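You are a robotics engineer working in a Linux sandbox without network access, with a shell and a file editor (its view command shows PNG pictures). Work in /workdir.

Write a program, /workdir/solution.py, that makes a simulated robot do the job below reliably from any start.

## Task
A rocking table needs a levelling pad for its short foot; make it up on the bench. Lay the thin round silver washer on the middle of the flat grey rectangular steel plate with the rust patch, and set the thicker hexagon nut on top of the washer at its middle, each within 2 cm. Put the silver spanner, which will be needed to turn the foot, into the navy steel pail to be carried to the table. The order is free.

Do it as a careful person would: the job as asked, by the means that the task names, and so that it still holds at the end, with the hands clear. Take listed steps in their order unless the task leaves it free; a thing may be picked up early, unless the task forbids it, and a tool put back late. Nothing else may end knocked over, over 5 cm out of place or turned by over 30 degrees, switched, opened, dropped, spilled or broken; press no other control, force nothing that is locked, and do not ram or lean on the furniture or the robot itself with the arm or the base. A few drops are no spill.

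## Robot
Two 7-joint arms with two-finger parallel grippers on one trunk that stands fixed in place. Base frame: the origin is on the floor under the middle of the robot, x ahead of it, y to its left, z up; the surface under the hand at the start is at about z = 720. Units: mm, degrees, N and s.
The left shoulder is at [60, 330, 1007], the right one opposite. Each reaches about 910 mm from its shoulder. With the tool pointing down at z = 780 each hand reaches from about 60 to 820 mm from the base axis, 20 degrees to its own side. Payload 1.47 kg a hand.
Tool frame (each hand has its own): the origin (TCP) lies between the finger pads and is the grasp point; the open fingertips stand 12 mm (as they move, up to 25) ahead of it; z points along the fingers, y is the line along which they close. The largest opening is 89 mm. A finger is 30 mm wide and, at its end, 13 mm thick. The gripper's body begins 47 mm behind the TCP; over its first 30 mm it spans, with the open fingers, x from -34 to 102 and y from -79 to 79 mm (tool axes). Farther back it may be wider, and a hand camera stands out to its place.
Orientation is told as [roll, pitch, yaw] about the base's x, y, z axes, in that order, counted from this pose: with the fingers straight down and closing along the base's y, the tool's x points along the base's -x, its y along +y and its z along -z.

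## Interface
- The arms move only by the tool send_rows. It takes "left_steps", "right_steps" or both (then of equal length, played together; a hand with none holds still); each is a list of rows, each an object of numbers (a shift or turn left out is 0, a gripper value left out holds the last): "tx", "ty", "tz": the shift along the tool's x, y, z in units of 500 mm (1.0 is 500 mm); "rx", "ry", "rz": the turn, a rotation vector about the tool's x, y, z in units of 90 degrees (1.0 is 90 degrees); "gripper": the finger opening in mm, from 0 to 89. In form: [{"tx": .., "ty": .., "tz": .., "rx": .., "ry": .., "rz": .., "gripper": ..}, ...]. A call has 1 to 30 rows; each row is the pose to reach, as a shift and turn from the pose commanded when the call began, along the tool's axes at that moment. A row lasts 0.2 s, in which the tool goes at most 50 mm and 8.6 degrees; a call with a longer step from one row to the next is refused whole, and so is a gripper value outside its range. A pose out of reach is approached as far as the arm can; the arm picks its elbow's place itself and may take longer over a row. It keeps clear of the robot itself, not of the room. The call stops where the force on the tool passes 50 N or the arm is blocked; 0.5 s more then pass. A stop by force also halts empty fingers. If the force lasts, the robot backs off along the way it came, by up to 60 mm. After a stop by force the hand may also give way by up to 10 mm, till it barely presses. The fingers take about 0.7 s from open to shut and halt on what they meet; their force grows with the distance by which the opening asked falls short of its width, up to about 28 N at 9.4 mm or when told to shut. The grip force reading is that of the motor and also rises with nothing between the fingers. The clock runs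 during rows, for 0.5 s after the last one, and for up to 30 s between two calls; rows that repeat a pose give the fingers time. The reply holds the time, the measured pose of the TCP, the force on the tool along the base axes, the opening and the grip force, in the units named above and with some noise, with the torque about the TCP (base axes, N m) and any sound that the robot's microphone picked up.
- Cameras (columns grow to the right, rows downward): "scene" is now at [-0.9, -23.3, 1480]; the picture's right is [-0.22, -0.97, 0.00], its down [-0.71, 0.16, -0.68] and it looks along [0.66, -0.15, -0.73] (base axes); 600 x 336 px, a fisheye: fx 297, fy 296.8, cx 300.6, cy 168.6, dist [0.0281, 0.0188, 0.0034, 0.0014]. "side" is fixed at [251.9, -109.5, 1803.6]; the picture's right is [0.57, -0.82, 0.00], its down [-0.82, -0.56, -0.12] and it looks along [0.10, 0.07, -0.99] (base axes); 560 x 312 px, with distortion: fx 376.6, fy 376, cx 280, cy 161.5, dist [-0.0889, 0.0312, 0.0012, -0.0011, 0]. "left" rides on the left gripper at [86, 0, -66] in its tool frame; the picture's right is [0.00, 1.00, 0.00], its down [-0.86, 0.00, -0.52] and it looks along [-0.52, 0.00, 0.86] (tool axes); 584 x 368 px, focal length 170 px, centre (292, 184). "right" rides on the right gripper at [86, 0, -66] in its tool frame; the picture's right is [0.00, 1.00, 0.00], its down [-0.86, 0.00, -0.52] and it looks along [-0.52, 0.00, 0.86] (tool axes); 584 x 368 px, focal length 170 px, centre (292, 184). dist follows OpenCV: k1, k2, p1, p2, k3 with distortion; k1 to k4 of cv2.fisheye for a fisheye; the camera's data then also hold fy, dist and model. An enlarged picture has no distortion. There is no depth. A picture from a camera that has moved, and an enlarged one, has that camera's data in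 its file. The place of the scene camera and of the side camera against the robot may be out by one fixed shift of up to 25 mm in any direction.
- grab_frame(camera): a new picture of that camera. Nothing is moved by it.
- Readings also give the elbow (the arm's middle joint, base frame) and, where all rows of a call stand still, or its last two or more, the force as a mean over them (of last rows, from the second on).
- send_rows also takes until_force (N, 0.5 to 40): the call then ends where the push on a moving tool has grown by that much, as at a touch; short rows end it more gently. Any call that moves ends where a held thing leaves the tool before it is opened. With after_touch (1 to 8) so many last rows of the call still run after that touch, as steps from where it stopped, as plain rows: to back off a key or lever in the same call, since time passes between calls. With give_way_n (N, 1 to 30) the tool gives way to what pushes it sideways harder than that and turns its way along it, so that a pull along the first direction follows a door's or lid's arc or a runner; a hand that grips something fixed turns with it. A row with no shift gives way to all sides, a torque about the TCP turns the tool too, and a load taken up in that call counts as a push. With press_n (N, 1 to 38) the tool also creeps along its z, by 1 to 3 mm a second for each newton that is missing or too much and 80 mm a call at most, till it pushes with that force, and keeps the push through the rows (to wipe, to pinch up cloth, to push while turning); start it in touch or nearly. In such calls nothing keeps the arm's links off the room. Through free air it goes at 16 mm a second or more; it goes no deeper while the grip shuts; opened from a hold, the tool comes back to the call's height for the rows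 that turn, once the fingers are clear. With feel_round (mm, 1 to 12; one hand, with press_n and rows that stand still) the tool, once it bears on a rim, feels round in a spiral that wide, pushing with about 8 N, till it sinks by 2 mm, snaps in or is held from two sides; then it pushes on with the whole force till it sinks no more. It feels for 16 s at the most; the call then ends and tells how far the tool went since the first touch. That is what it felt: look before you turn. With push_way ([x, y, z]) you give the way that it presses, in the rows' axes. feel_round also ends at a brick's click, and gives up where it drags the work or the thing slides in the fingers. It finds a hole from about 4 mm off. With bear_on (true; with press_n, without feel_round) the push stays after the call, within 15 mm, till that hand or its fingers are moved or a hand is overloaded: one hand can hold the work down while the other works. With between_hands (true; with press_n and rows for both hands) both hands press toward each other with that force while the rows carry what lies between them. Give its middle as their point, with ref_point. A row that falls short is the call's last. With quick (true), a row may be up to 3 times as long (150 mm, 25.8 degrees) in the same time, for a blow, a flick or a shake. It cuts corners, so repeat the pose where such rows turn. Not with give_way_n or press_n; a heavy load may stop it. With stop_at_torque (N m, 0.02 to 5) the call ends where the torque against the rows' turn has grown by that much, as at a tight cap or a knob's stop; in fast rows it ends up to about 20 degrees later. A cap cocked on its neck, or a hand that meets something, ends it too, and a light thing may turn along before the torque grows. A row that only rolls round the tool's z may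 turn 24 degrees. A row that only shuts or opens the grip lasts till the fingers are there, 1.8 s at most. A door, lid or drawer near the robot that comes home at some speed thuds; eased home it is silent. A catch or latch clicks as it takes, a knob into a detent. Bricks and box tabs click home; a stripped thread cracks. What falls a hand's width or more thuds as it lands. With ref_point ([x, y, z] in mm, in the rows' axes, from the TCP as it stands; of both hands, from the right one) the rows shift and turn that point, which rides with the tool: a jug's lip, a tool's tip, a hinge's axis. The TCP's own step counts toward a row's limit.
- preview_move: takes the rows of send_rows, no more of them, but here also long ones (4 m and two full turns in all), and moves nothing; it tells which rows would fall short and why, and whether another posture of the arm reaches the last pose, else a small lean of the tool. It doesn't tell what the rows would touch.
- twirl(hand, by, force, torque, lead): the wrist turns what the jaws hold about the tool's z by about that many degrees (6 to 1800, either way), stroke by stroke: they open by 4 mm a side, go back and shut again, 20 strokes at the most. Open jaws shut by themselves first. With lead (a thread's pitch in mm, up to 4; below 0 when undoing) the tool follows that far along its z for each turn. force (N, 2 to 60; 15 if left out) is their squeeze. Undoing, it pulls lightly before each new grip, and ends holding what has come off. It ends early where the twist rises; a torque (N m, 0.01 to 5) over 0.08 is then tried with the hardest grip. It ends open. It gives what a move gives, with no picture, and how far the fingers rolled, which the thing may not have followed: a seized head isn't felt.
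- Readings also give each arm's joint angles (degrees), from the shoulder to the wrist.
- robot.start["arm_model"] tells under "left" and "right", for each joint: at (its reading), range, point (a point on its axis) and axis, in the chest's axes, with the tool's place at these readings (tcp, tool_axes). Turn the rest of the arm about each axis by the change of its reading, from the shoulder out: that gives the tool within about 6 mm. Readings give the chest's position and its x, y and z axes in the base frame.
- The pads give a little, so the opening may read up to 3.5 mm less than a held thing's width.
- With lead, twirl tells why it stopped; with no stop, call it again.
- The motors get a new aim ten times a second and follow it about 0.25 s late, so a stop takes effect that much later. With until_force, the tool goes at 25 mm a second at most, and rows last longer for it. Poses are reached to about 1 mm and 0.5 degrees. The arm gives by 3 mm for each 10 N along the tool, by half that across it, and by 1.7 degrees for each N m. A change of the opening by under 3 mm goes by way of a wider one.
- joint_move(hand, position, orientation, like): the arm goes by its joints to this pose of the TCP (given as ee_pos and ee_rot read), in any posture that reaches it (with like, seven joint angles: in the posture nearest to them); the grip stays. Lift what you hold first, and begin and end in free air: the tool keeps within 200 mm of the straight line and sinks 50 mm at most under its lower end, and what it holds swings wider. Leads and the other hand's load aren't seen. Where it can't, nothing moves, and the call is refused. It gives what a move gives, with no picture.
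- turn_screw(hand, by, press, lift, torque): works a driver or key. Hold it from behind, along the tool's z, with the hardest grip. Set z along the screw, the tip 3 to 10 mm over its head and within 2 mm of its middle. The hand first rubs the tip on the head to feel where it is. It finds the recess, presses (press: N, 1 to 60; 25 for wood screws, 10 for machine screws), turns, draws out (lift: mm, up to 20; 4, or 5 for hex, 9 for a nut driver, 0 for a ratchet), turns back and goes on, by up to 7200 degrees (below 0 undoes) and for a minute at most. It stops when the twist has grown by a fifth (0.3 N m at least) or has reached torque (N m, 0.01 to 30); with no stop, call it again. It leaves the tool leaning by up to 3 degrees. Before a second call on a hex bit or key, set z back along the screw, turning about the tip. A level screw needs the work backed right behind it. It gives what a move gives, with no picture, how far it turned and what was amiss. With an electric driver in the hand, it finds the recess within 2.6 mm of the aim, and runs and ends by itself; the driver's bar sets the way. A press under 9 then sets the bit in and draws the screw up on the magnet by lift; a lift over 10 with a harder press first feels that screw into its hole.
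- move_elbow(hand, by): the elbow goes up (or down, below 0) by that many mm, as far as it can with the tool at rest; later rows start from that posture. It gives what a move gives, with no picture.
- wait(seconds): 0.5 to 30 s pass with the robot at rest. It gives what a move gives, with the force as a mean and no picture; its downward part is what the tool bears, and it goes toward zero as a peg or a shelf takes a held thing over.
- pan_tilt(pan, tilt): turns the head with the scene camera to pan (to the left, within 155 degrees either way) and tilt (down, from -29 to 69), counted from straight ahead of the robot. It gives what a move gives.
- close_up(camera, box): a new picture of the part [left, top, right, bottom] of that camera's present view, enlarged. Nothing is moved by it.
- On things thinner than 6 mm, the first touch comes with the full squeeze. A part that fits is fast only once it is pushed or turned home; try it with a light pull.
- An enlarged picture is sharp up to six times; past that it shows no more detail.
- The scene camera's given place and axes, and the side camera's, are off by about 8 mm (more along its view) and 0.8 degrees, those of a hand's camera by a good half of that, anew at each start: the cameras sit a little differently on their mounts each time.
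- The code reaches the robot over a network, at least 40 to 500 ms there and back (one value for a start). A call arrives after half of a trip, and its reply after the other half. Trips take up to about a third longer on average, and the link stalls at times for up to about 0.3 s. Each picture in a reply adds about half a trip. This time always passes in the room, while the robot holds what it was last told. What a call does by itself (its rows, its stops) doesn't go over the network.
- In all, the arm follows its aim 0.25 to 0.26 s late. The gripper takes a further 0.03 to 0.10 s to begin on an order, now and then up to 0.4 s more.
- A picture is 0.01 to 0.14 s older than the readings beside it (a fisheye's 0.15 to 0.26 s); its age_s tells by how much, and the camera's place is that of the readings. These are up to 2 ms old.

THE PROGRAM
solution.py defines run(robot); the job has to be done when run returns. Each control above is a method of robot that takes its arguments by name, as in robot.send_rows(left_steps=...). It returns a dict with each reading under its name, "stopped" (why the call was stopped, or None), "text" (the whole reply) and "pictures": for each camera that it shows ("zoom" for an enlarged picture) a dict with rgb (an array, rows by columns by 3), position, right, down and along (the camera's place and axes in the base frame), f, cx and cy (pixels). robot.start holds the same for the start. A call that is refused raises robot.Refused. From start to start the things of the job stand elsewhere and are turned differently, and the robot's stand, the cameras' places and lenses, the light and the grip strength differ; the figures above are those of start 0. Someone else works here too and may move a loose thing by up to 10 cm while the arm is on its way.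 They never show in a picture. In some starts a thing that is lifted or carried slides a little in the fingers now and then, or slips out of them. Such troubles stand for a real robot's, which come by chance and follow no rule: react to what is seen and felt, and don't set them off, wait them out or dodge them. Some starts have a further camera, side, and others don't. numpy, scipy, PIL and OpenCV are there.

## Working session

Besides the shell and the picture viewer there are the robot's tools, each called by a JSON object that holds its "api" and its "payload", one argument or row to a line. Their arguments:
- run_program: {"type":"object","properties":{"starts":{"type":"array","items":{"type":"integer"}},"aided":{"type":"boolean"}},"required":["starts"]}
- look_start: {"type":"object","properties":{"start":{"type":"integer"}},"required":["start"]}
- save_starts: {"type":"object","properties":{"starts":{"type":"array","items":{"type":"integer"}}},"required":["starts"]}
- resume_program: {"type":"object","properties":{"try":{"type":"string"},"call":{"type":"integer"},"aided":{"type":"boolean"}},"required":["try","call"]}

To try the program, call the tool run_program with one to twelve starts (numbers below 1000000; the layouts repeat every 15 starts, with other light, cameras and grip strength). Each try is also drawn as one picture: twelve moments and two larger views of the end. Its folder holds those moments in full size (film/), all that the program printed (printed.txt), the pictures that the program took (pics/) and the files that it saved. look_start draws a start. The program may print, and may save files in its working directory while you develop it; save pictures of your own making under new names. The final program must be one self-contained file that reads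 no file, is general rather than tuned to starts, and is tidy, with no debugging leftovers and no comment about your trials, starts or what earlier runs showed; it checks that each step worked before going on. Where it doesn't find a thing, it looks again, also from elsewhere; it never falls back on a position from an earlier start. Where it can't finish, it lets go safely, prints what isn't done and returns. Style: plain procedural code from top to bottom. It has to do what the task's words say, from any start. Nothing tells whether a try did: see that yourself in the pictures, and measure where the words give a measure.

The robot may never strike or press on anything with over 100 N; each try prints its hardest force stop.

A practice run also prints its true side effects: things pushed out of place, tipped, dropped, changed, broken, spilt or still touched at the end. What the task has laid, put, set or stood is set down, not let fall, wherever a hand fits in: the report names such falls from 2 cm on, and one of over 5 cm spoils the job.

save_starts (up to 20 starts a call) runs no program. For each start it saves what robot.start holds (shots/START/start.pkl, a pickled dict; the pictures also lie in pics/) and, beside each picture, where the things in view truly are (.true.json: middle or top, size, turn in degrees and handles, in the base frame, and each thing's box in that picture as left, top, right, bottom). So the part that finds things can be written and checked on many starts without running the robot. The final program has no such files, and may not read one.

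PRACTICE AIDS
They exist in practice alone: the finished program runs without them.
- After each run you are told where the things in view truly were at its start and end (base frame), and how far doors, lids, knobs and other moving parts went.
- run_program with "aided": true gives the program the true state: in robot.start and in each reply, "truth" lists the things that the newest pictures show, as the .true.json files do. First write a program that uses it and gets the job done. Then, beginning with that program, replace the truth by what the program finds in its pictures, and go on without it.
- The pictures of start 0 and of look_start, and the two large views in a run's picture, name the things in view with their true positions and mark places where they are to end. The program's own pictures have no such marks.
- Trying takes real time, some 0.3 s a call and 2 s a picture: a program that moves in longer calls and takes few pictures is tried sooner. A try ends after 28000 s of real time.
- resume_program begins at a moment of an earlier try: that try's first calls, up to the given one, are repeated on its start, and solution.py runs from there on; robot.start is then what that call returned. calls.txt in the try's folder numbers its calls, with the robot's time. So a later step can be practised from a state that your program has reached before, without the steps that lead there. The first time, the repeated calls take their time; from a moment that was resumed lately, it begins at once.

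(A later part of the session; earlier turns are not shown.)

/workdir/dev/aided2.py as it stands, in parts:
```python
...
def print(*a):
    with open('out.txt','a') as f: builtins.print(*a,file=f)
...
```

```bash
cd /workdir && sed -n 521,1020p solution.py
```

```text
def slide_cost(job, hand, spot, heading, away):
    """How badly a slide of the spanner suits: by the grip after it, what it shoves and the edge."""
    xy, angle = job["places"]["spanner"]
    shift, line = SLIDE * unit(away), xy + np.outer(np.linspace(-75, 75, 21), unit(angle))
    swept = line + np.linspace(0, 1, 9)[:, None, None] * shift
    shoving = sum(max(0, min(15, gap(job, other, line).min()) - gap(job, other, swept).min())
                  for other in PLAN if other != "spanner")
    room = finger_room(job, "spanner", spot + 0.8 * shift, heading, GRIP["spanner"]["opening"])
    repeats = sum(abs(wrap(tried - away)) < 70 for tried in tried_in_vain(job, "slide", xy))
    return (pose_cost(job, hand, spot + shift, heading) + 5 * max(0, 25 - room) + 20 * shoving
            + 80 * max(0, min(xy[0], SAFE_X) - xy[0] - shift[0]) + 400 * repeats)


def plan_slide(job, hand, spot, heading):
    """Where to press on the spanner and which way to slide it, to make room for this grip."""
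    xy, angle = job["places"]["spanner"]
    start = min((xy + turn(angle) @ (along, aside) for along in range(-75, 76, 5)
                 for aside in range(-10, 11, 5)),
                key=lambda at: np.abs((at - xy) @ turn(angle)) @ (1, 3) + press_cost(job, hand, at))
    away = min(range(0, 360, 15), key=lambda way: slide_cost(job, hand, spot, heading, way)
               + press_cost(job, hand, start + SLIDE * unit(way)))
    return start, away


def go_low(job, hand, xy, z, heading, opening=None):
    """Go to a pose near the bench: straight if the pail leaves room, else over its rim."""
    require(pail_gap(job, xy, heading) > 2, "the pail leaves no room for the hand")
    require(distance(xy, SHOULDER[hand]) > FOLDED, f"the {hand} arm cannot fold so far")
    way = way_to(job, hand, xy, z, heading, 10)
    gaps = [pail_gap(job, pose[:2], pose[3]) if pose[2] < TRAVEL - 10 else np.inf for pose in way]
    if min(gaps) < min(20, gaps[0] - 2, gaps[-1] - 2):
        fly(job, hand, xy, TRAVEL, heading, opening)
    move(job, hand, xy, z, heading, opening, step=25)


# ---------------------------------------------------------------- looking

def enlarged(job, hand, box):
    picture = job["robot"].close_up(camera=hand, box=[int(edge) for edge in box])["pictures"]["zoom"]
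    return corrected(picture, job["mounts"][hand])


def view_of(job, hand, xy, z, radius):
    """An enlarged picture of a level disc, as far as the hand's camera sees it."""
    start = job["robot"].start
    view = corrected(start["pictures"][hand], job["mounts"][hand])
    (was, was_axes), (now, now_axes) = pose_in(start, hand), pose_in(job["reading"], hand)
    since = now_axes @ was_axes.T
    view.update(eye=now + since @ (view["eye"] - was), frame=since @ view["frame"])
    size = np.array(view["rgb"].shape[1::-1])
    pixels = np.clip(to_pixel(view, arc(*xy, radius), z), 0, size)
    half = size / 2 * np.clip((np.ptp(pixels, axis=0) / size).max(), 1 / 6, 1)
    middle = np.clip((pixels.min(axis=0) + pixels.max(axis=0)) / 2, half, size - half)
    return enlarged(job, hand, [*(middle - half), *(middle + half)])


def look(job, hand, name, xy, radius, floor, least="weak", heading=0):
    """Place and angle of a shape within a radius of xy, or None."""
    z = floor + SHAPE[name]["top"]
    view = view_of(job, hand, xy, z, radius + extent(name) + 3)
    score, place, angle = best_match(view, name, xy, radius, z, heading)
    if name == "plate" and not rusty(view, place, z):
        return None
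    return (place, angle) if score >= SHAPE[name][least] else None


def rusty(view, xy, z):
    shade, _ = top_view(view, xy - 32, xy + 32, z, 1.0)
    redness = cv2.GaussianBlur(shade[..., 0] - shade[..., 2], (0, 0), 1.5)
    return np.percentile(redness, 95) - np.percentile(redness, 15) > 0.08


def track(job, hand, name, xy, least="weak"):
    """Look for a thing at about xy and note its place."""
    found = look(job, hand, name, xy, 14, floor_under(job, name, xy), least)
    if found:
        job["places"][name] = found
    return found


def seen_from_above(job, hand, name, xy, z):
    """Bring a hand's camera over xy; True if the thing is plainly there."""
    heading = outward(hand, xy)
    span = np.clip(distance(xy, SHOULDER[hand]) - 45, *REACH)
    x, y = SHOULDER[hand] + span * unit(heading)
    fly(job, hand, (np.clip(x, 230, 670), y), z, heading, 36)
    return bool(track(job, hand, name, xy, "weak" if supports(job, name, xy) else "sure"))


def likely_places(job, hand, name, view, low, high):
    """Where something in a wide view still resembles the thing at a closer look."""
    z = BENCH + SHAPE[name]["top"]
    corners = to_plane(view, np.array([(0, 0), (0, 1), (1, 0), (1, 1)]) * view["rgb"].shape[1::-1], z)
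    low = np.max([low, corners.min(axis=0), WORK_AREA[0]], axis=0)
    high = np.min([high, corners.max(axis=0), WORK_AREA[1]], axis=0)
    if (high <= low).any():
        return []
    looks = [look(job, hand, name, xy, 14, floor_under(job, name, xy))
             for score, xy, _ in rough_matches(view, name, low, high, z) if score > 0.25]
    return [found[0] for found in looks if found]


def search(job, name, hand):
    """Search the whole bench for a thing, from one lookout after another."""
    other = "right" if hand == "left" else "left"
    boxes = [(0, 0, 584, 368)] + [(left, top, left + 222, top + 140)
                                  for top in (0, 95) for left in (181, 40, 322)]
    dismissed = []
    for x, y, heading in ((480, 130, 0), (340, 300, -130), (620, 250, 20), (330, 0, 0)):
        for searcher in (hand, other):
            for box in boxes:
                fly(job, searcher, (x, y * SIDE[searcher]), 1050, heading * SIDE[searcher], 89)
                for xy in likely_places(job, searcher, name, enlarged(job, searcher, box), *WORK_AREA):
                    if any(distance(xy, old) < 15 for old in dismissed):
                        continue
                    if seen_from_above(job, hand_for(xy), name, xy, HIGH):
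                        return
                    dismissed.append(xy)
    raise LookupError(f"the {name} is nowhere to be seen")


def locate(job, name, hand):
    """Where a thing was last seen, after a search if it has not been."""
    if name not in job["places"]:
        search(job, name, hand)
    return job["places"][name][0]


def seen_near(job, hand, name, xy):
    """True if a thing is seen from above at xy or a little way from it."""
    z = HIGH if name == "pail" else TRAVEL
    if seen_from_above(job, hand, name, xy, z):
        return True
    view = view_of(job, hand, xy, BENCH + SHAPE[name]["top"], 125 + extent(name))
    return any(seen_from_above(job, hand, name, nearby, z)
               for nearby in likely_places(job, hand, name, view, xy - 125, xy + 125))


def find(job, name, hand):
    """Get a thing's present place from above; it may have been moved since it was last seen."""
    for _ in range(3):
        if seen_near(job, hand, name, locate(job, name, hand)):
            return job["places"][name][0]
        del job["places"][name]
    raise RuntimeError(f"the {name} is not found again from above")


def measure_mount(job, hand, middle):
    """How a hand's camera sits on its mount, from three views of the bench about a middle."""
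    side, pictures = SIDE[hand], []
    for (dx, dy), z, heading in (((0, 0), 1000, 180), ((-20, 70), 950, -100), ((0, -50), 960, -10)):
        fly(job, hand, middle + (dx, dy * side), z, heading * side, 89)
        pictures.append(job["robot"].close_up(camera=hand, box=[117, 5, 467, 225])["pictures"]["zoom"])
    mount, agreeing = fit_mount(pictures, middle)
    require(agreeing >= 60, f"the {hand} camera's views of the bench do not agree")
    return mount


# ---------------------------------------------------------------- handling

def between_fingers(job, hand, name, ahead, floor):
    """How far ahead of the TCP a thing's middle lies, or None if it is not seen there."""
    here, _, heading = stance(job, hand)
    seen = look(job, hand, "held " + name, here + ahead * unit(heading), 12, floor, heading=heading)
    if not seen:
        return None
    ahead, aside = (seen[0] - here) @ turn(heading)
    return ahead if abs(aside) < 6 else None


def slide_spanner(job, hand, start, away):
    """Slide the spanner a little way over the bench, under the tips of the shut fingers."""
    xy, angle = job["places"]["spanner"]
    end = start + SLIDE * unit(away)
    heading = min(away + np.arange(0, 360, 10),
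                  key=lambda way: pose_cost(job, hand, start, way) + pose_cost(job, hand, end, way)
                  + 40 * max(0, 3 - finger_room(job, "spanner", start, way, 4)))
    z = BENCH + SHAPE["spanner"]["top"] + tip_ahead(4)
    job["missed"].append(("slide", xy, away))
    go_low(job, hand, start, z + HOVER, heading, 4)
    require(feel_down(job, hand, start, z) < 14, "the fingertips met something above the spanner")
    follow(job, hand, way_to(job, hand, end, stance(job, hand)[1], heading, 4), press_n=7)
    job["places"]["spanner"] = (xy + end - start, angle)


def reach_round(job, hand, name, spot, heading):
    """Stand the open fingers round a thing and tell how far ahead it lies; None if it has moved.

    Close views are shaded and cut short, so they are overruled for a thing
    that is seen from above at the same place again and again.
    """
    xy = job["places"][name][0]
    opening, floor = GRIP[name]["opening"], floor_under(job, name, xy)
    z, planned = floor + tip_ahead(opening), (xy - spot) @ unit(heading)
    settled = len(tried_in_vain(job, name, xy)) >= 2
    go_low(job, hand, spot, z + HOVER, heading, opening)
    job["missed"].append((name, xy, heading))
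    seen = track(job, hand, name, xy, "faint")
    along, aside = (seen[0] - xy) @ turn(heading) if seen else (np.inf, np.inf)
    if abs(along) < 7 and abs(aside) < 4:
        spot = spot + aside * unit(heading + 90)
    elif not settled:
        return None
    above = feel_down(job, hand, spot, z)
    ahead = between_fingers(job, hand, name, planned, floor)
    if ahead is None or abs(ahead - planned) > 6:
        if not settled:
            return None
        ahead = planned
    require(above < 8, f"the fingers met something beside the {name}")
    return ahead


def approach(job, name, goal):
    """Get the fingers of a hand that also reaches the goal round a thing, making room if need be."""
    for _ in range(5):
        hand = hand_for(job["places"][name][0], goal)
        if hand != hand_for(find(job, name, hand), goal):
            continue
        spot, heading = plan_grip(job, hand, name)
        if name == "spanner" and spanner_lacks_room(job, hand, spot, heading):
            slide_spanner(job, hand, *plan_slide(job, hand, spot, heading))
            continue
        ahead = reach_round(job, hand, name, spot, heading)
        if ahead is not None:
            return hand, ahead
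    raise RuntimeError(f"the fingers do not get round the {name}")


def pick(job, name, goal):
    """Grip a thing and lift it a little; gives the hand that holds it."""
    hand, ahead = approach(job, name, goal)
    grip, xy = GRIP[name], job["places"][name][0]
    floor = floor_under(job, name, xy)
    press = grip["press"] - supports(job, name, xy).get("washer", 0)
    if stance(job, hand)[1] > floor + tip_ahead(grip["opening"]) + 3:
        press = max(press, 0)
    openings = [grip["opening"]] * 2 + list(grip["closing"]) + [grip["closing"][-1]] * 3
    send(job, hand, [{"tz": press / 500, "gripper": opening} for opening in openings])
    here, height, heading = stance(job, hand)
    job["load"] = dict(name=name, hand=hand, ahead=ahead, origin=(here, height, heading),
                       hang=height - floor)
    require(holds(job, hand, name), f"the fingers did not get hold of the {name}")
    move(job, hand, here, height + grip["lift"], step=8)
    require(holds(job, hand, name), f"the {name} slipped out on lifting")
    job["missed"].pop()
    return hand


def measure_load(job):
    """How far ahead of the TCP the held thing's middle is now; it may have slid."""
    load = job["load"]
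    hand, name = load["hand"], load["name"]
    require(holds(job, hand, name), f"the {name} slipped out")
    ahead = between_fingers(job, hand, name, load["ahead"], stance(job, hand)[1] - load["hang"])
    if ahead is not None:
        load["ahead"] = ahead
    return load["ahead"]


def check_base(job, hand, base):
    """The exact place of what the load is to go onto or into."""
    xy = job["places"][base][0]
    seen = track(job, hand, base, xy)
    require(seen and distance(seen[0], xy) < 8, f"the {base} is no longer in its place")
    return seen[0]


def carry_over(job, xy):
    """Bring the held part a little short of xy, where the camera sees past it."""
    load = job["load"]
    hand = load["hand"]
    _, height, facing = stance(job, hand)
    heading = min(facing + np.arange(0, 360, 10),
                  key=lambda way: 0.3 * abs(wrap(way - facing))
                  + max(pose_cost(job, hand, xy - short * unit(way), way) for short in (0, 30)))
    go_low(job, hand, xy - 30 * unit(heading), height, heading)


def set_down(job, xy):
    """Lower the held part till it touches, with its middle at xy, and let go."""
    load = job["load"]
    hand, name = load["hand"], load["name"]
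    heading, z = stance(job, hand)[2], floor_under(job, name, xy) + load["hang"]
    spot = xy - measure_load(job) * unit(heading)
    move(job, hand, spot, z + 8, heading, step=15)
    above = feel_down(job, hand, spot, z, force=2.5)
    require(holds(job, hand, name), f"the {name} slipped out")
    require(above < 7, f"something is in the way of the {name}")
    job["places"][name] = (xy, 0.0)
    let_go(job, hand)


def stack(job, name, base):
    """Set the washer on the plate, or the nut on the washer."""
    hand = pick(job, name, job["places"][base][0])
    carry_over(job, job["places"][base][0])
    set_down(job, check_base(job, hand, base))


def set_nut_aside(job):
    """Take the nut off the plate, to a free place on the robot's side of it."""
    middle = job["places"]["plate"][0]
    spots = arc(*middle, 105, 120, 240, 13)
    room = np.min([gap(job, name, spots) - (50 if name == "pail" else 0) for name in PLAN], axis=0)
    xy = spots[np.argmax(np.minimum(room, 40) - np.maximum(0, 330 - spots[:, 0]))]
    pick(job, "nut", xy)
    carry_over(job, xy)
    set_down(job, xy)


def stow_spanner(job):
    """Lay the spanner flat on the pail's floor; hand and spanner share what play there is."""
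    xy = job["places"]["pail"][0]
    hand = pick(job, "spanner", xy)
    heading, z = outward(hand, xy), BENCH + PAIL_FLOOR + job["load"]["hang"]
    spot = xy - measure_load(job) * unit(heading)
    for _ in range(3):
        rise(job, hand, HIGH)
        move(job, hand, spot, HIGH, heading)
        xy, ahead = check_base(job, hand, "pail"), measure_load(job)
        require(abs(ahead - HAND_MIDDLE) < 7.5, "the spanner has slid too far to fit into the pail")
        spot = xy - (ahead + HAND_MIDDLE) / 2 * unit(heading)
        move(job, hand, spot, TRAVEL - 15, heading, step=20)
        above = feel_down(job, hand, spot, z)
        if 4 < above < 35 and holds(job, hand, "spanner"):
            above = feel_down(job, hand, spot, z, force=7)
        require(holds(job, hand, "spanner"), "the spanner slipped out")
        if above < 12:
            job["places"]["spanner"] = (xy, heading)
            let_go(job, hand)
            return
    raise RuntimeError("the spanner does not go down into the pail")


# ---------------------------------------------------------------- after a mishap

def put_back(job):
    """Set down what is still held where it came from, or note where it was lost."""
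    load = job["load"]
    hand, name = load["hand"], load["name"]
    xy, z, heading = load["origin"]
    here, _, facing = stance(job, hand)
    if not holds(job, hand, name):
        job["places"][name] = (here + load["ahead"] * unit(facing), facing)
    else:
        clear = HIGH if name == "spanner" else TRAVEL
        rise(job, hand, clear)
        move(job, hand, xy, clear, heading)
        move(job, hand, xy, z + HOVER, heading, step=20)
        feel_down(job, hand, xy, z)
    let_go(job, hand)


def tip_over(job, hand, xy, angle):
    """Tip a standing nut back toward the plate it rolled off, by a rising push of the shut fingers."""
    ahead = min(unit(angle + 90), unit(angle - 90), key=lambda way: gap(job, "plate", xy + 12 * way))
    start, z = xy - 25 * ahead, floor_under(job, "nut", xy) + tip_ahead(4)
    heading = min(angle + np.arange(0, 360, 90), key=lambda way: pose_cost(job, hand, start, way))
    go_low(job, hand, start, z + HOVER, heading, 4)
    free = follow(job, hand, way_to(job, hand, start, z + 4, heading, 8), until_force=3)
    require(free, "the fingers met something beside the nut")
    move(job, hand, xy - 8 * ahead, z + 17, step=5)
    job["places"]["nut"] = (xy + 12 * ahead, angle)


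def lay_nut_flat(job):
    """See that the nut lies flat; a fall may have left it standing on its edge."""
    for _ in range(3):
        xy = locate(job, "nut", "left")
        hand = hand_for(xy, job["places"]["plate"][0])
        if seen_near(job, hand, "nut", xy) or not seen_near(job, hand, "standing nut", xy):
            return
        tip_over(job, hand, *job["places"].pop("standing nut"))


def back_off(job):
    if job["load"]:
        put_back(job)
    for hand in SIDE:
        park(job, hand)


def untangle(job):
    """Bring arms that no longer follow their rows back to a plain posture, by their joints."""
    for hand in SIDE:
        here, height, _ = stance(job, hand)
        if height < TRAVEL - 10 and distance(here, SHOULDER[hand]) < REACH[0] + 15:
            move(job, hand, here + 30 * unit(outward(hand, here)), height + 15, step=10)
            rise(job, hand)
        if stance(job, hand)[1] > TRAVEL - 10:
            job["reading"] = job["robot"].joint_move(
                hand=hand, position=[*PARKING[hand], HIGH], orientation=[0, 0, 180], like=PLAIN_POSTURE)
    back_off(job)


def get_clear(job, reason=None):
    """End with both hands empty and parked."""
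    if reason:
        print(f"At {job['reading']['time']:.0f} s: {reason}.")
    for remedy in (back_off, back_off, untangle):
        try:
            return remedy(job)
        except (RuntimeError, job["robot"].Refused) as trouble:
            print(f"While getting clear: {trouble}.")


# ---------------------------------------------------------------- checking

def spanner_to_stow(job):
    """The spanner, unless it is seen to lie in the pail; then None."""
    hand = hand_for(locate(job, "pail", "right"))
    pail = find(job, "pail", hand)
    inside = look(job, hand, "spanner", pail, 30, BENCH + PAIL_FLOOR)
    if not inside:
        return "spanner"
    job["places"]["spanner"] = inside
    return None


def part_to_stack(job):
    """The part of the pad that is not yet in its place, or None."""
    hand = hand_for(locate(job, "plate", "left"))
    middle = find(job, "plate", hand)
    top = BENCH + PLATE_THICKNESS
    nut = look(job, hand, "nut hole", middle, 22, top + WASHER_THICKNESS)
    washer = look(job, hand, "washer rim" if nut else "washer", middle, 16, top)
    for name, seen in (("washer", washer), ("nut", nut)):
        if seen:
            job["places"][name] = seen
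    if not washer or distance(washer[0], middle) > (15 if nut else 7):
        return "washer"
    if not nut or distance(nut[0], washer[0]) > 5:
        return "nut"
    print(f"The washer is {distance(washer[0], middle):.0f} mm off the plate's middle, "
          f"the nut {distance(nut[0], washer[0]):.0f} mm off the washer's.")
    return None


# ---------------------------------------------------------------- the job

def put_in_place(job, name):
    if name == "spanner":
        locate(job, "spanner", "right")
        stow_spanner(job)
    elif name == "nut":
        lay_nut_flat(job)
        stack(job, "nut", "washer")
    elif distance(locate(job, "nut", "left"), job["places"]["plate"][0]) < 35:
        set_nut_aside(job)
    else:
        locate(job, "washer", "left")
        stack(job, "washer", "plate")


def work(job, misplaced, tries):
    """Look what is out of place and move it, till a look shows that all is right."""
    for tries_left in range(tries, -1, -1):
        try:
            name = misplaced(job)
            if name is None:
                return True
            if tries_left:
                put_in_place(job, name)
        except (RuntimeError, LookupError, job["robot"].Refused) as trouble:
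            get_clear(job, trouble)
            if isinstance(trouble, LookupError):
                break
    return False


def calibrate(job, hand):
    for x, y in ((400.0, 150.0), (430.0, 200.0), (450.0, 100.0)):
        try:
            job["mounts"][hand] = measure_mount(job, hand, np.array([x, y * SIDE[hand]]))
            return
        except (RuntimeError, job["robot"].Refused) as trouble:
            get_clear(job, trouble)


def survey(job):
    """Note where the parts of the pad lie, so that the fingers keep off them."""
    for name in ("plate", "nut", "washer"):
        try:
            locate(job, name, "left")
        except (RuntimeError, LookupError, job["robot"].Refused) as trouble:
            get_clear(job, trouble)


def run(robot):
    job = dict(robot=robot, reading=robot.start, places={}, load=None, missed=[],
               mounts={hand: np.zeros(6) for hand in SIDE})
    calibrate(job, "left")
    calibrate(job, "right")
    survey(job)
    stowed = work(job, spanner_to_stow, 12)
    stacked = work(job, part_to_stack, 16)
    get_clear(job)
    print("The spanner is in the pail." if stowed else "Not done: the spanner is not in the pail.")
    print("The pad is made up." if stacked else "Not done: washer and nut are not stacked on the plate.")
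```

{"api": "run_program", "payload": {
  "starts": [624,625,626,627,628,629,630,631,632,633,634,635]
}}

```text
start 624: the program ran to its end; ended at 257 s after 169 calls; force stops 0; side effects: none; picture: runs/056_start624/film.png
truly, at the start (base frame, mm): washer middle [376.0, 130.0, 721.0], turned -64.0 degrees; steel hanger plate middle [530.0, 105.0, 722.0], turned -115.0 degrees; nut middle [345.0, 59.0, 724.0], turned 111.0 degrees; spanner middle [418.0, -26.0, 724.0], turned 169.0 degrees; navy steel pail middle [694.0, -97.0, 795.0], turned -90.0 degrees
truly, at the end (base frame, mm): washer middle [529.0, 102.0, 726.0], turned -64.0 degrees; steel hanger plate middle [530.0, 105.0, 722.0], turned -115.0 degrees; nut middle [530.0, 100.0, 732.0], turned 111.0 degrees; spanner middle [693.0, -97.0, 728.0], turned 21.0 degrees; navy steel pail middle [694.0, -97.0, 795.0], turned -91.0 degrees
The washer is 4 mm off the plate's middle, the nut 1 mm off the washer's.
The spanner is in the pail.
The pad is made up.

start 625: the program ran to its end; ended at 303 s after 173 calls; force stops 0; side effects: none; picture: runs/056_start625/film.png
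truly, at the start (base frame, mm): washer middle [425.0, 214.0, 721.0], turned -136.0 degrees; steel hanger plate middle [559.0, 117.0, 722.0], turned 74.0 degrees; nut middle [390.0, 188.0, 724.0], turned 35.0 degrees; spanner middle [327.0, -167.0, 724.0], turned 157.0 degrees; navy steel pail middle [680.0, -208.0, 795.0], turned -101.0 degrees
truly, at the end (base frame, mm): washer middle [559.0, 117.0, 726.0], turned -137.0 degrees; steel hanger plate middle [559.0, 117.0, 722.0], turned 74.0 degrees; nut middle [560.0, 118.0, 732.0], turned 36.0 degrees; spanner middle [680.0, -208.0, 728.0], turned 12.0 degrees; navy steel pail middle [680.0, -208.0, 795.0], turned -101.0 degrees
The washer is 0 mm off the plate's middle, the nut 2 mm off the washer's.
The spanner is in the pail.
The pad is made up.

start 626: the program ran to its end; ended at 400 s after 227 calls; force stops 0; side effects: none; picture: runs/056_start626/film.png
truly, at the start (base frame, mm): washer middle [264.0, 133.0, 721.0], turned 104.0 degrees; steel hanger plate middle [418.0, 63.0, 722.0], turned -36.0 degrees; nut middle [225.0, 6.0, 724.0], turned 102.0 degrees; spanner middle [276.0, -291.0, 724.0], turned 93.0 degrees; navy steel pail middle [473.0, -181.0, 795.0], turned 83.0 degrees; exhaust paint lid middle [625.0, 105.0, 722.0], turned -90.0 degrees
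truly, at the end (base frame, mm): washer middle [419.0, 61.0, 726.0], turned 103.0 degrees; steel hanger plate middle [418.0, 63.0, 722.0], turned -36.0 degrees; nut middle [419.0, 62.0, 732.0], turned 102.0 degrees; spanner middle [473.0, -181.0, 728.0], turned 20.0 degrees; navy steel pail middle [473.0, -181.0, 795.0], turned 83.0 degrees; chrome heat shield middle [625.0, 235.0, 728.0], turned -76.0 degrees
At 175 s: the right hand stopped in row 7 (right hand): the held thing left the tool; the commanded pose is now the measured one.
At 244 s: the right hand stopped in row 7 (right hand): the held thing left the tool; the commanded pose is now the measured one.
The washer is 2 mm off the plate's middle, the nut 1 mm off the washer's.
The spanner is in the pail.
The pad is made up.

start 627: the program ran to its end; ended at 217 s after 127 calls; force stops 0; side effects: none; picture: runs/056_start627/film.png
truly, at the start (base frame, mm): washer middle [348.0, 286.0, 721.0], turned 132.0 degrees; steel hanger plate middle [479.0, 117.0, 722.0], turned -179.0 degrees; nut middle [285.0, 132.0, 724.0], turned -87.0 degrees; spanner middle [298.0, -204.0, 724.0], turned 70.0 degrees; navy steel pail middle [511.0, -173.0, 795.0], turned -155.0 degrees; chrome heat shield middle [625.0, 235.0, 728.0], turned -76.0 degrees; exhaust paint lid middle [625.0, 105.0, 722.0], turned -90.0 degrees
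truly, at the end (base frame, mm): washer middle [480.0, 119.0, 726.0], turned 131.0 degrees; steel hanger plate middle [479.0, 117.0, 722.0], turned -179.0 degrees; nut middle [482.0, 121.0, 732.0], turned -87.0 degrees; spanner middle [511.0, -171.0, 728.0], turned 20.0 degrees; navy steel pail middle [511.0, -173.0, 795.0], turned -155.0 degrees; chrome heat shield middle [625.0, 235.0, 728.0], turned -76.0 degrees
The washer is 2 mm off the plate's middle, the nut 3 mm off the washer's.
The spanner is in the pail.
The pad is made up.

start 628: the program ran to its end; ended at 244 s after 144 calls; force stops 0; side effects: none; picture: runs/056_start628/film.png
truly, at the start (base frame, mm): washer middle [326.0, 254.0, 721.0], turned -126.0 degrees; steel hanger plate middle [415.0, 203.0, 722.0], turned 101.0 degrees; nut middle [263.0, 72.0, 724.0], turned 10.0 degrees; spanner middle [325.0, -40.0, 724.0], turned 108.0 degrees; navy steel pail middle [623.0, -205.0, 795.0], turned -7.0 degrees
truly, at the end (base frame, mm): washer middle [415.0, 203.0, 726.0], turned -125.0 degrees; steel hanger plate middle [415.0, 203.0, 722.0], turned 101.0 degrees; nut middle [413.0, 204.0, 732.0], turned 10.0 degrees; spanner middle [623.0, -204.0, 728.0], turned 14.0 degrees; navy steel pail middle [623.0, -205.0, 795.0], turned -7.0 degrees; chrome heat shield middle [625.0, 235.0, 728.0], turned -76.0 degrees
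At 120 s: the right hand stopped in row 13 (right hand): the held thing left the tool; the commanded pose is now the measured one.
The washer is 1 mm off the plate's middle, the nut 2 mm off the washer's.
The spanner is in the pail.
The pad is made up.

start 629: the program ran to its end; ended at 264 s after 137 calls; force stops 0; side effects: none; picture: runs/056_start629/film.png
truly, at the start (base frame, mm): washer middle [324.0, 125.0, 721.0], turned -83.0 degrees; steel hanger plate middle [468.0, 63.0, 722.0], turned 85.0 degrees; nut middle [271.0, 47.0, 724.0], turned -64.0 degrees; spanner middle [291.0, -168.0, 724.0], turned 137.0 degrees; navy steel pail middle [521.0, -148.0, 795.0], turned -43.0 degrees
truly, at the end (base frame, mm): washer middle [467.0, 60.0, 726.0], turned -74.0 degrees; steel hanger plate middle [468.0, 63.0, 722.0], turned 85.0 degrees; nut middle [465.0, 58.0, 732.0], turned -34.0 degrees; spanner middle [520.0, -149.0, 728.0], turned 22.0 degrees; navy steel pail middle [521.0, -148.0, 795.0], turned -43.0 degrees; chrome heat shield middle [625.0, 235.0, 728.0], turned -76.0 degrees
The washer is 3 mm off the plate's middle, the nut 2 mm off the washer's.
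The spanner is in the pail.
The pad is made up.

start 630: the program ran to its end; ended at 205 s after 131 calls; force stops 0; side effects: none; picture: runs/056_start630/film.png
truly, at the start (base frame, mm): washer middle [351.0, 204.0, 721.0], turned 10.0 degrees; steel hanger plate middle [388.0, 15.0, 722.0], turned -35.0 degrees; nut middle [278.0, 15.0, 724.0], turned 176.0 degrees; spanner middle [302.0, -127.0, 724.0], turned 8.0 degrees; navy steel pail middle [620.0, -181.0, 795.0], turned -7.0 degrees
truly, at the end (base frame, mm): washer middle [387.0, 15.0, 726.0], turned 10.0 degrees; steel hanger plate middle [388.0, 15.0, 722.0], turned -35.0 degrees; nut middle [387.0, 15.0, 732.0], turned 176.0 degrees; spanner middle [620.0, -180.0, 728.0], turned 16.0 degrees; navy steel pail middle [620.0, -181.0, 795.0], turned -7.0 degrees
The washer is 1 mm off the plate's middle, the nut 1 mm off the washer's.
The spanner is in the pail.
The pad is made up.

start 631: the program ran to its end; ended at 275 s after 161 calls; force stops 0; side effects: none; picture: runs/056_start631/film.png
truly, at the start (base frame, mm): washer middle [399.0, 180.0, 721.0], turned -7.0 degrees; steel hanger plate middle [475.0, 127.0, 722.0], turned -118.0 degrees; nut middle [339.0, -17.0, 724.0], turned 22.0 degrees; spanner middle [385.0, -204.0, 724.0], turned -79.0 degrees; navy steel pail middle [659.0, -185.0, 795.0], turned -72.0 degrees
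truly, at the end (base frame, mm): washer middle [475.0, 126.0, 726.0], turned -7.0 degrees; steel hanger plate middle [475.0, 127.0, 722.0], turned -118.0 degrees; nut middle [475.0, 124.0, 732.0], turned 22.0 degrees; spanner middle [659.0, -185.0, 728.0], turned 14.0 degrees; navy steel pail middle [659.0, -185.0, 795.0], turned -72.0 degrees
The washer is 1 mm off the plate's middle, the nut 2 mm off the washer's.
The spanner is in the pail.
The pad is made up.

start 632: the program ran to its end; ended at 308 s after 176 calls; force stops 0; side effects: none; picture: runs/056_start632/film.png
truly, at the start (base frame, mm): washer middle [401.0, 227.0, 721.0], turned 73.0 degrees; steel hanger plate middle [479.0, 123.0, 722.0], turned 176.0 degrees; nut middle [368.0, 63.0, 724.0], turned 15.0 degrees; spanner middle [328.0, -261.0, 724.0], turned -11.0 degrees; navy steel pail middle [433.0, -81.0, 795.0], turned -165.0 degrees
truly, at the end (base frame, mm): washer middle [478.0, 123.0, 726.0], turned 74.0 degrees; steel hanger plate middle [479.0, 123.0, 722.0], turned 176.0 degrees; nut middle [479.0, 122.0, 732.0], turned -43.0 degrees; spanner middle [433.0, -81.0, 728.0], turned 34.0 degrees; navy steel pail middle [433.0, -81.0, 795.0], turned -165.0 degrees; chrome heat shield middle [625.0, 235.0, 728.0], turned -76.0 degrees
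The washer is 1 mm off the plate's middle, the nut 1 mm off the washer's.
The spanner is in the pail.
The pad is made up.

start 633: the program ran to its end; ended at 262 s after 149 calls; force stops 0; side effects: none; picture: runs/056_start633/film.png
truly, at the start (base frame, mm): washer middle [370.0, 352.0, 721.0], turned -54.0 degrees; steel hanger plate middle [437.0, 166.0, 722.0], turned -70.0 degrees; nut middle [322.0, 180.0, 724.0], turned -14.0 degrees; spanner middle [268.0, -28.0, 724.0], turned 137.0 degrees; navy steel pail middle [467.0, -165.0, 795.0], turned 2.0 degrees
truly, at the end (base frame, mm): washer middle [438.0, 167.0, 726.0], turned -53.0 degrees; steel hanger plate middle [437.0, 166.0, 722.0], turned -70.0 degrees; nut middle [436.0, 166.0, 732.0], turned -13.0 degrees; spanner middle [467.0, -164.0, 728.0], turned 23.0 degrees; navy steel pail middle [467.0, -165.0, 795.0], turned 2.0 degrees; chrome heat shield middle [625.0, 285.0, 728.0], turned -76.0 degrees
The washer is 1 mm off the plate's middle, the nut 2 mm off the washer's.
The spanner is in the pail.
The pad is made up.

start 634: the program ran to its end; ended at 246 s after 147 calls; force stops 0; side effects: none; picture: runs/056_start634/film.png
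truly, at the start (base frame, mm): washer middle [435.0, 169.0, 721.0], turned 175.0 degrees; steel hanger plate middle [539.0, 84.0, 722.0], turned 21.0 degrees; nut middle [336.0, 71.0, 724.0], turned 77.0 degrees; spanner middle [384.0, -310.0, 724.0], turned -99.0 degrees; navy steel pail middle [545.0, -163.0, 795.0], turned 80.0 degrees
truly, at the end (base frame, mm): washer middle [539.0, 83.0, 726.0], turned 175.0 degrees; steel hanger plate middle [539.0, 84.0, 722.0], turned 21.0 degrees; nut middle [539.0, 82.0, 732.0], turned 78.0 degrees; spanner middle [545.0, -163.0, 728.0], turned 20.0 degrees; navy steel pail middle [545.0, -163.0, 795.0], turned 80.0 degrees
The washer is 1 mm off the plate's middle, the nut 1 mm off the washer's.
The spanner is in the pail.
The pad is made up.

start 635: the program ran to its end; ended at 198 s after 127 calls; force stops 0; side effects: none; picture: runs/056_start635/film.png
truly, at the start (base frame, mm): washer middle [412.0, 233.0, 721.0], turned 16.0 degrees; steel hanger plate middle [466.0, 84.0, 722.0], turned -19.0 degrees; nut middle [306.0, 116.0, 724.0], turned -172.0 degrees; spanner middle [355.0, -145.0, 724.0], turned -56.0 degrees; navy steel pail middle [602.0, -156.0, 795.0], turned -20.0 degrees
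truly, at the end (base frame, mm): washer middle [465.0, 84.0, 726.0], turned 16.0 degrees; steel hanger plate middle [466.0, 84.0, 722.0], turned -19.0 degrees; nut middle [466.0, 84.0, 732.0], turned -171.0 degrees; spanner middle [601.0, -154.0, 728.0], turned 19.0 degrees; navy steel pail middle [602.0, -156.0, 795.0], turned -20.0 degrees
The washer is 1 mm off the plate's middle, the nut 1 mm off the washer's.
The spanner is in the pail.
The pad is made up.
```

View /workdir/runs/055_start613/film.png

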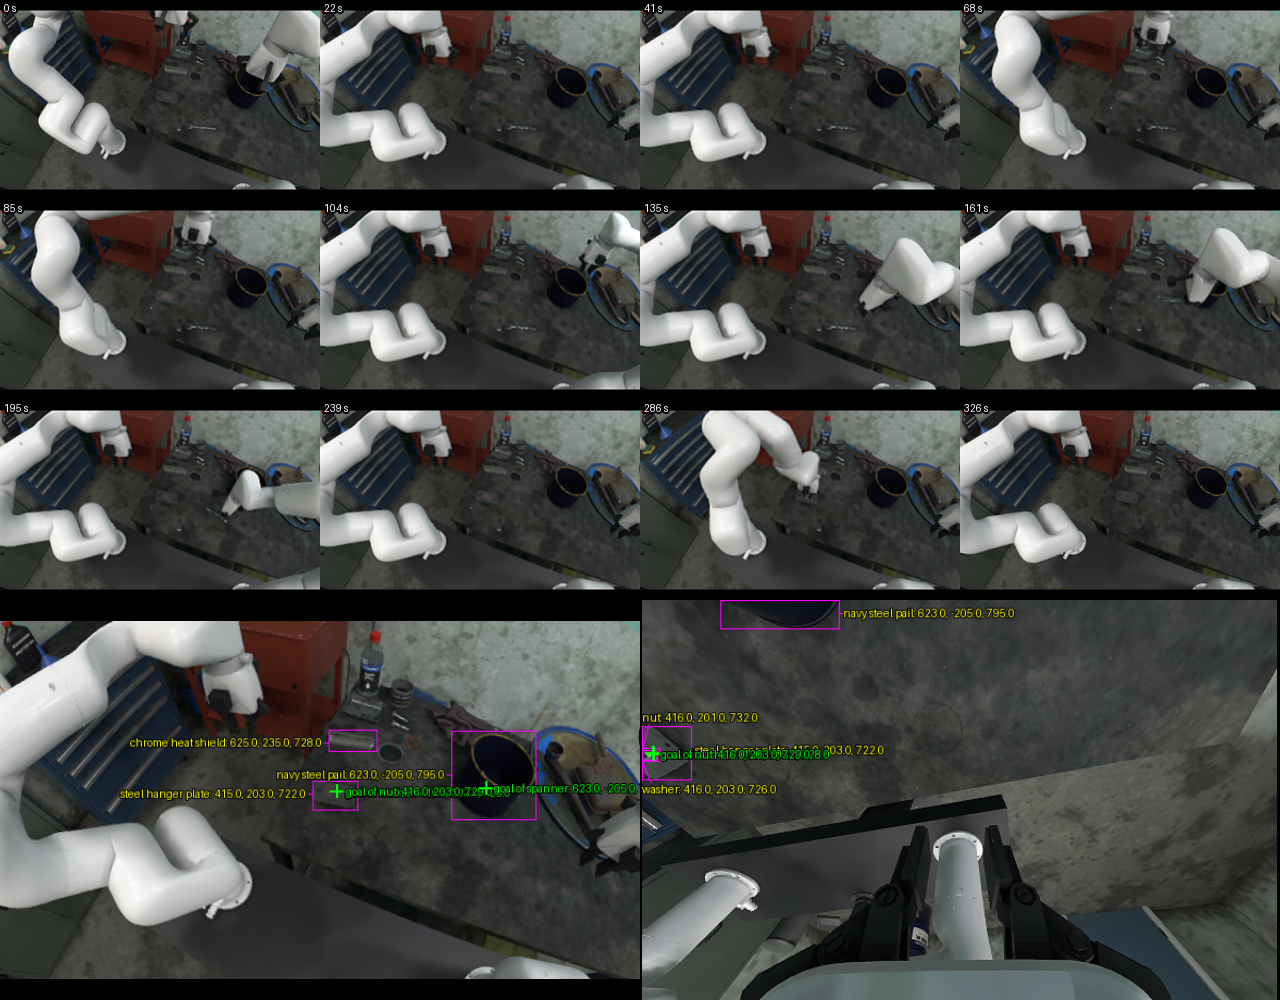

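View /workdir/runs/056_start626/film.png

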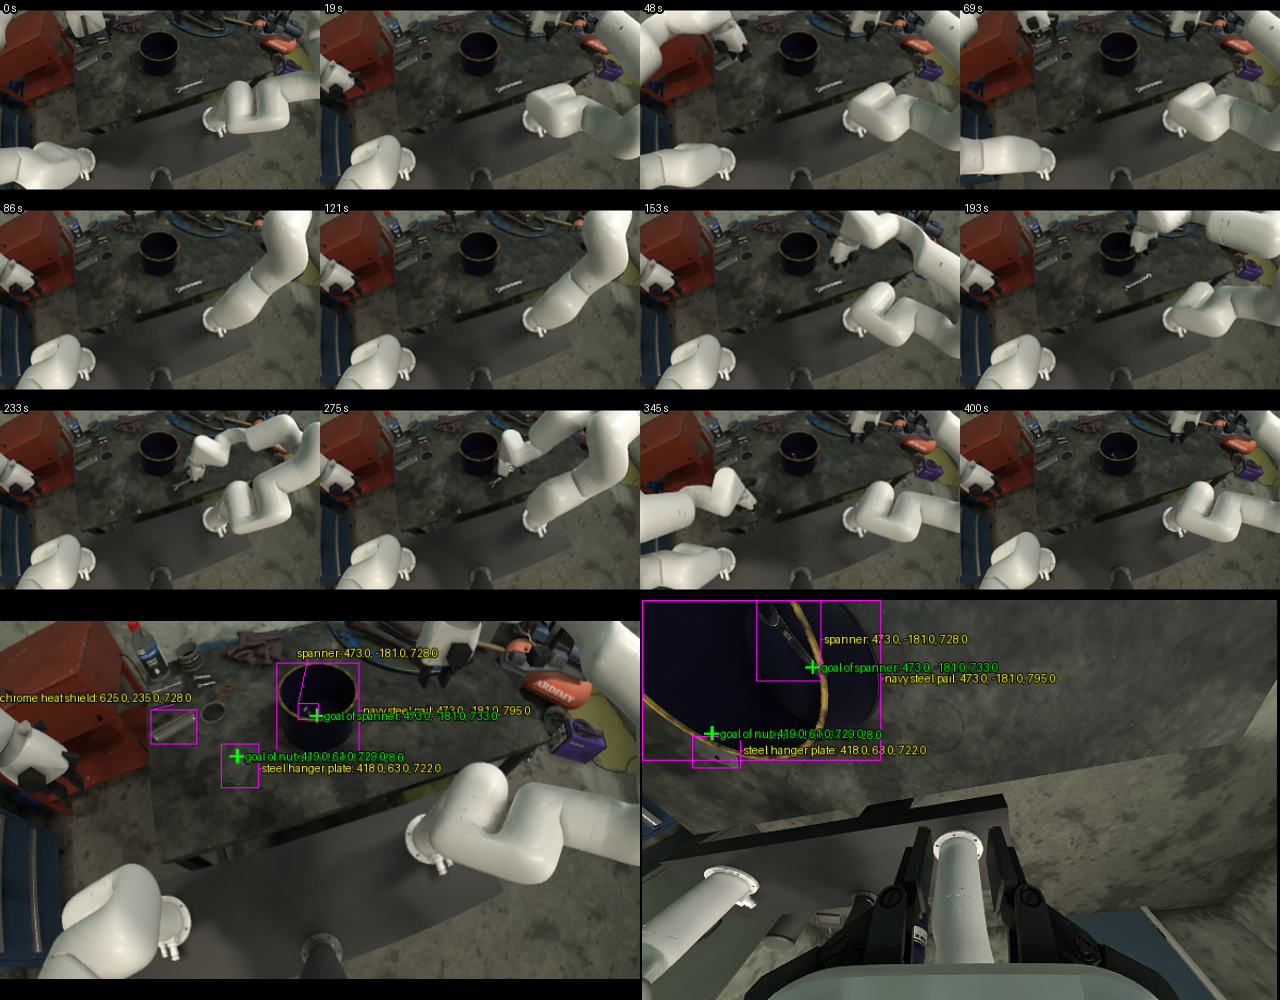

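```bash
cd /workdir && for d in runs/055_start* runs/056_start*; do cmp -s $d/solution.py solution.py && s=same || s=DIFF; echo "$d $s $(grep -c 'left the tool\|slipped' $d/printed.txt)"; done; echo; grep -H "At \|While\|Not done" runs/055_start*/printed.txt runs/056_start*/printed.txt | cut -c1-170; echo; for s in 626 628; do echo == $s; grep -n "left the tool" -B2 runs/056_start$s/calls.txt | cut -c1-260; done; head -5 runs/056_start626/calls.txt | cut -c1-260
python3 - <<'E'
import numpy as np
R={624:((529,102),(530,105),(530,100)),625:((559,117),(559,117),(560,118)),626:((419,61),(418,63),(419,62)),627:((480,119),(479,117),(482,121)),628:((415,203),(415,203),(413,204)),629:((467,60),(468,63),(465,58)),630:((387,15),(388,15),(387,15)),631:((475,126),(475,127),(475,124)),632:((478,123),(479,123),(479,122)),633:((438,167),(437,166),(436,166)),634:((539,83),(539,84),(539,82)),635:((465,84),(466,84),(466,84))}
print(max(np.hypot(*np.subtract(w,p)) for w,p,n in R.values()), max(np.hypot(*np.subtract(w,n)) for w,p,n in R.values()))
E
```

```text
runs/055_start612 same 0
runs/055_start613 same 2
runs/055_start614 same 0
runs/055_start615 same 0
runs/055_start616 same 0
runs/055_start617 same 1
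runs/055_start618 same 0
runs/055_start619 same 0
runs/055_start620 same 1
runs/055_start621 same 1
runs/055_start622 same 0
runs/055_start623 same 0
runs/056_start624 same 0
runs/056_start625 same 0
runs/056_start626 same 2
runs/056_start627 same 0
runs/056_start628 same 1
runs/056_start629 same 0
runs/056_start630 same 0
runs/056_start631 same 0
runs/056_start632 same 0
runs/056_start633 same 0
runs/056_start634 same 0
runs/056_start635 same 0

runs/055_start613/printed.txt:At 164 s: the right hand stopped in row 10 (right hand): the held thing left the tool; the commanded pose is now the measured one.
runs/055_start613/printed.txt:At 256 s: the washer slipped out on lifting.
runs/055_start617/printed.txt:At 227 s: the right hand stopped in row 6 (right hand): the held thing left the tool; the commanded pose is now the measured one.
runs/055_start620/printed.txt:At 217 s: the washer slipped out.
runs/055_start621/printed.txt:At 237 s: the washer slipped out.
runs/056_start626/printed.txt:At 175 s: the right hand stopped in row 7 (right hand): the held thing left the tool; the commanded pose is now the measured one.
runs/056_start626/printed.txt:At 244 s: the right hand stopped in row 7 (right hand): the held thing left the tool; the commanded pose is now the measured one.
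runs/056_start628/printed.txt:At 120 s: the right hand stopped in row 13 (right hand): the held thing left the tool; the commanded pose is now the measured one.

== 626
== 628
1 5.0 s send_rows
2 6.5 s send_rows
3 8.0 s send_rows
4 8.1 s close_up
5 11.0 s send_rows
3.1622776601683795 2.8284271247461903
```

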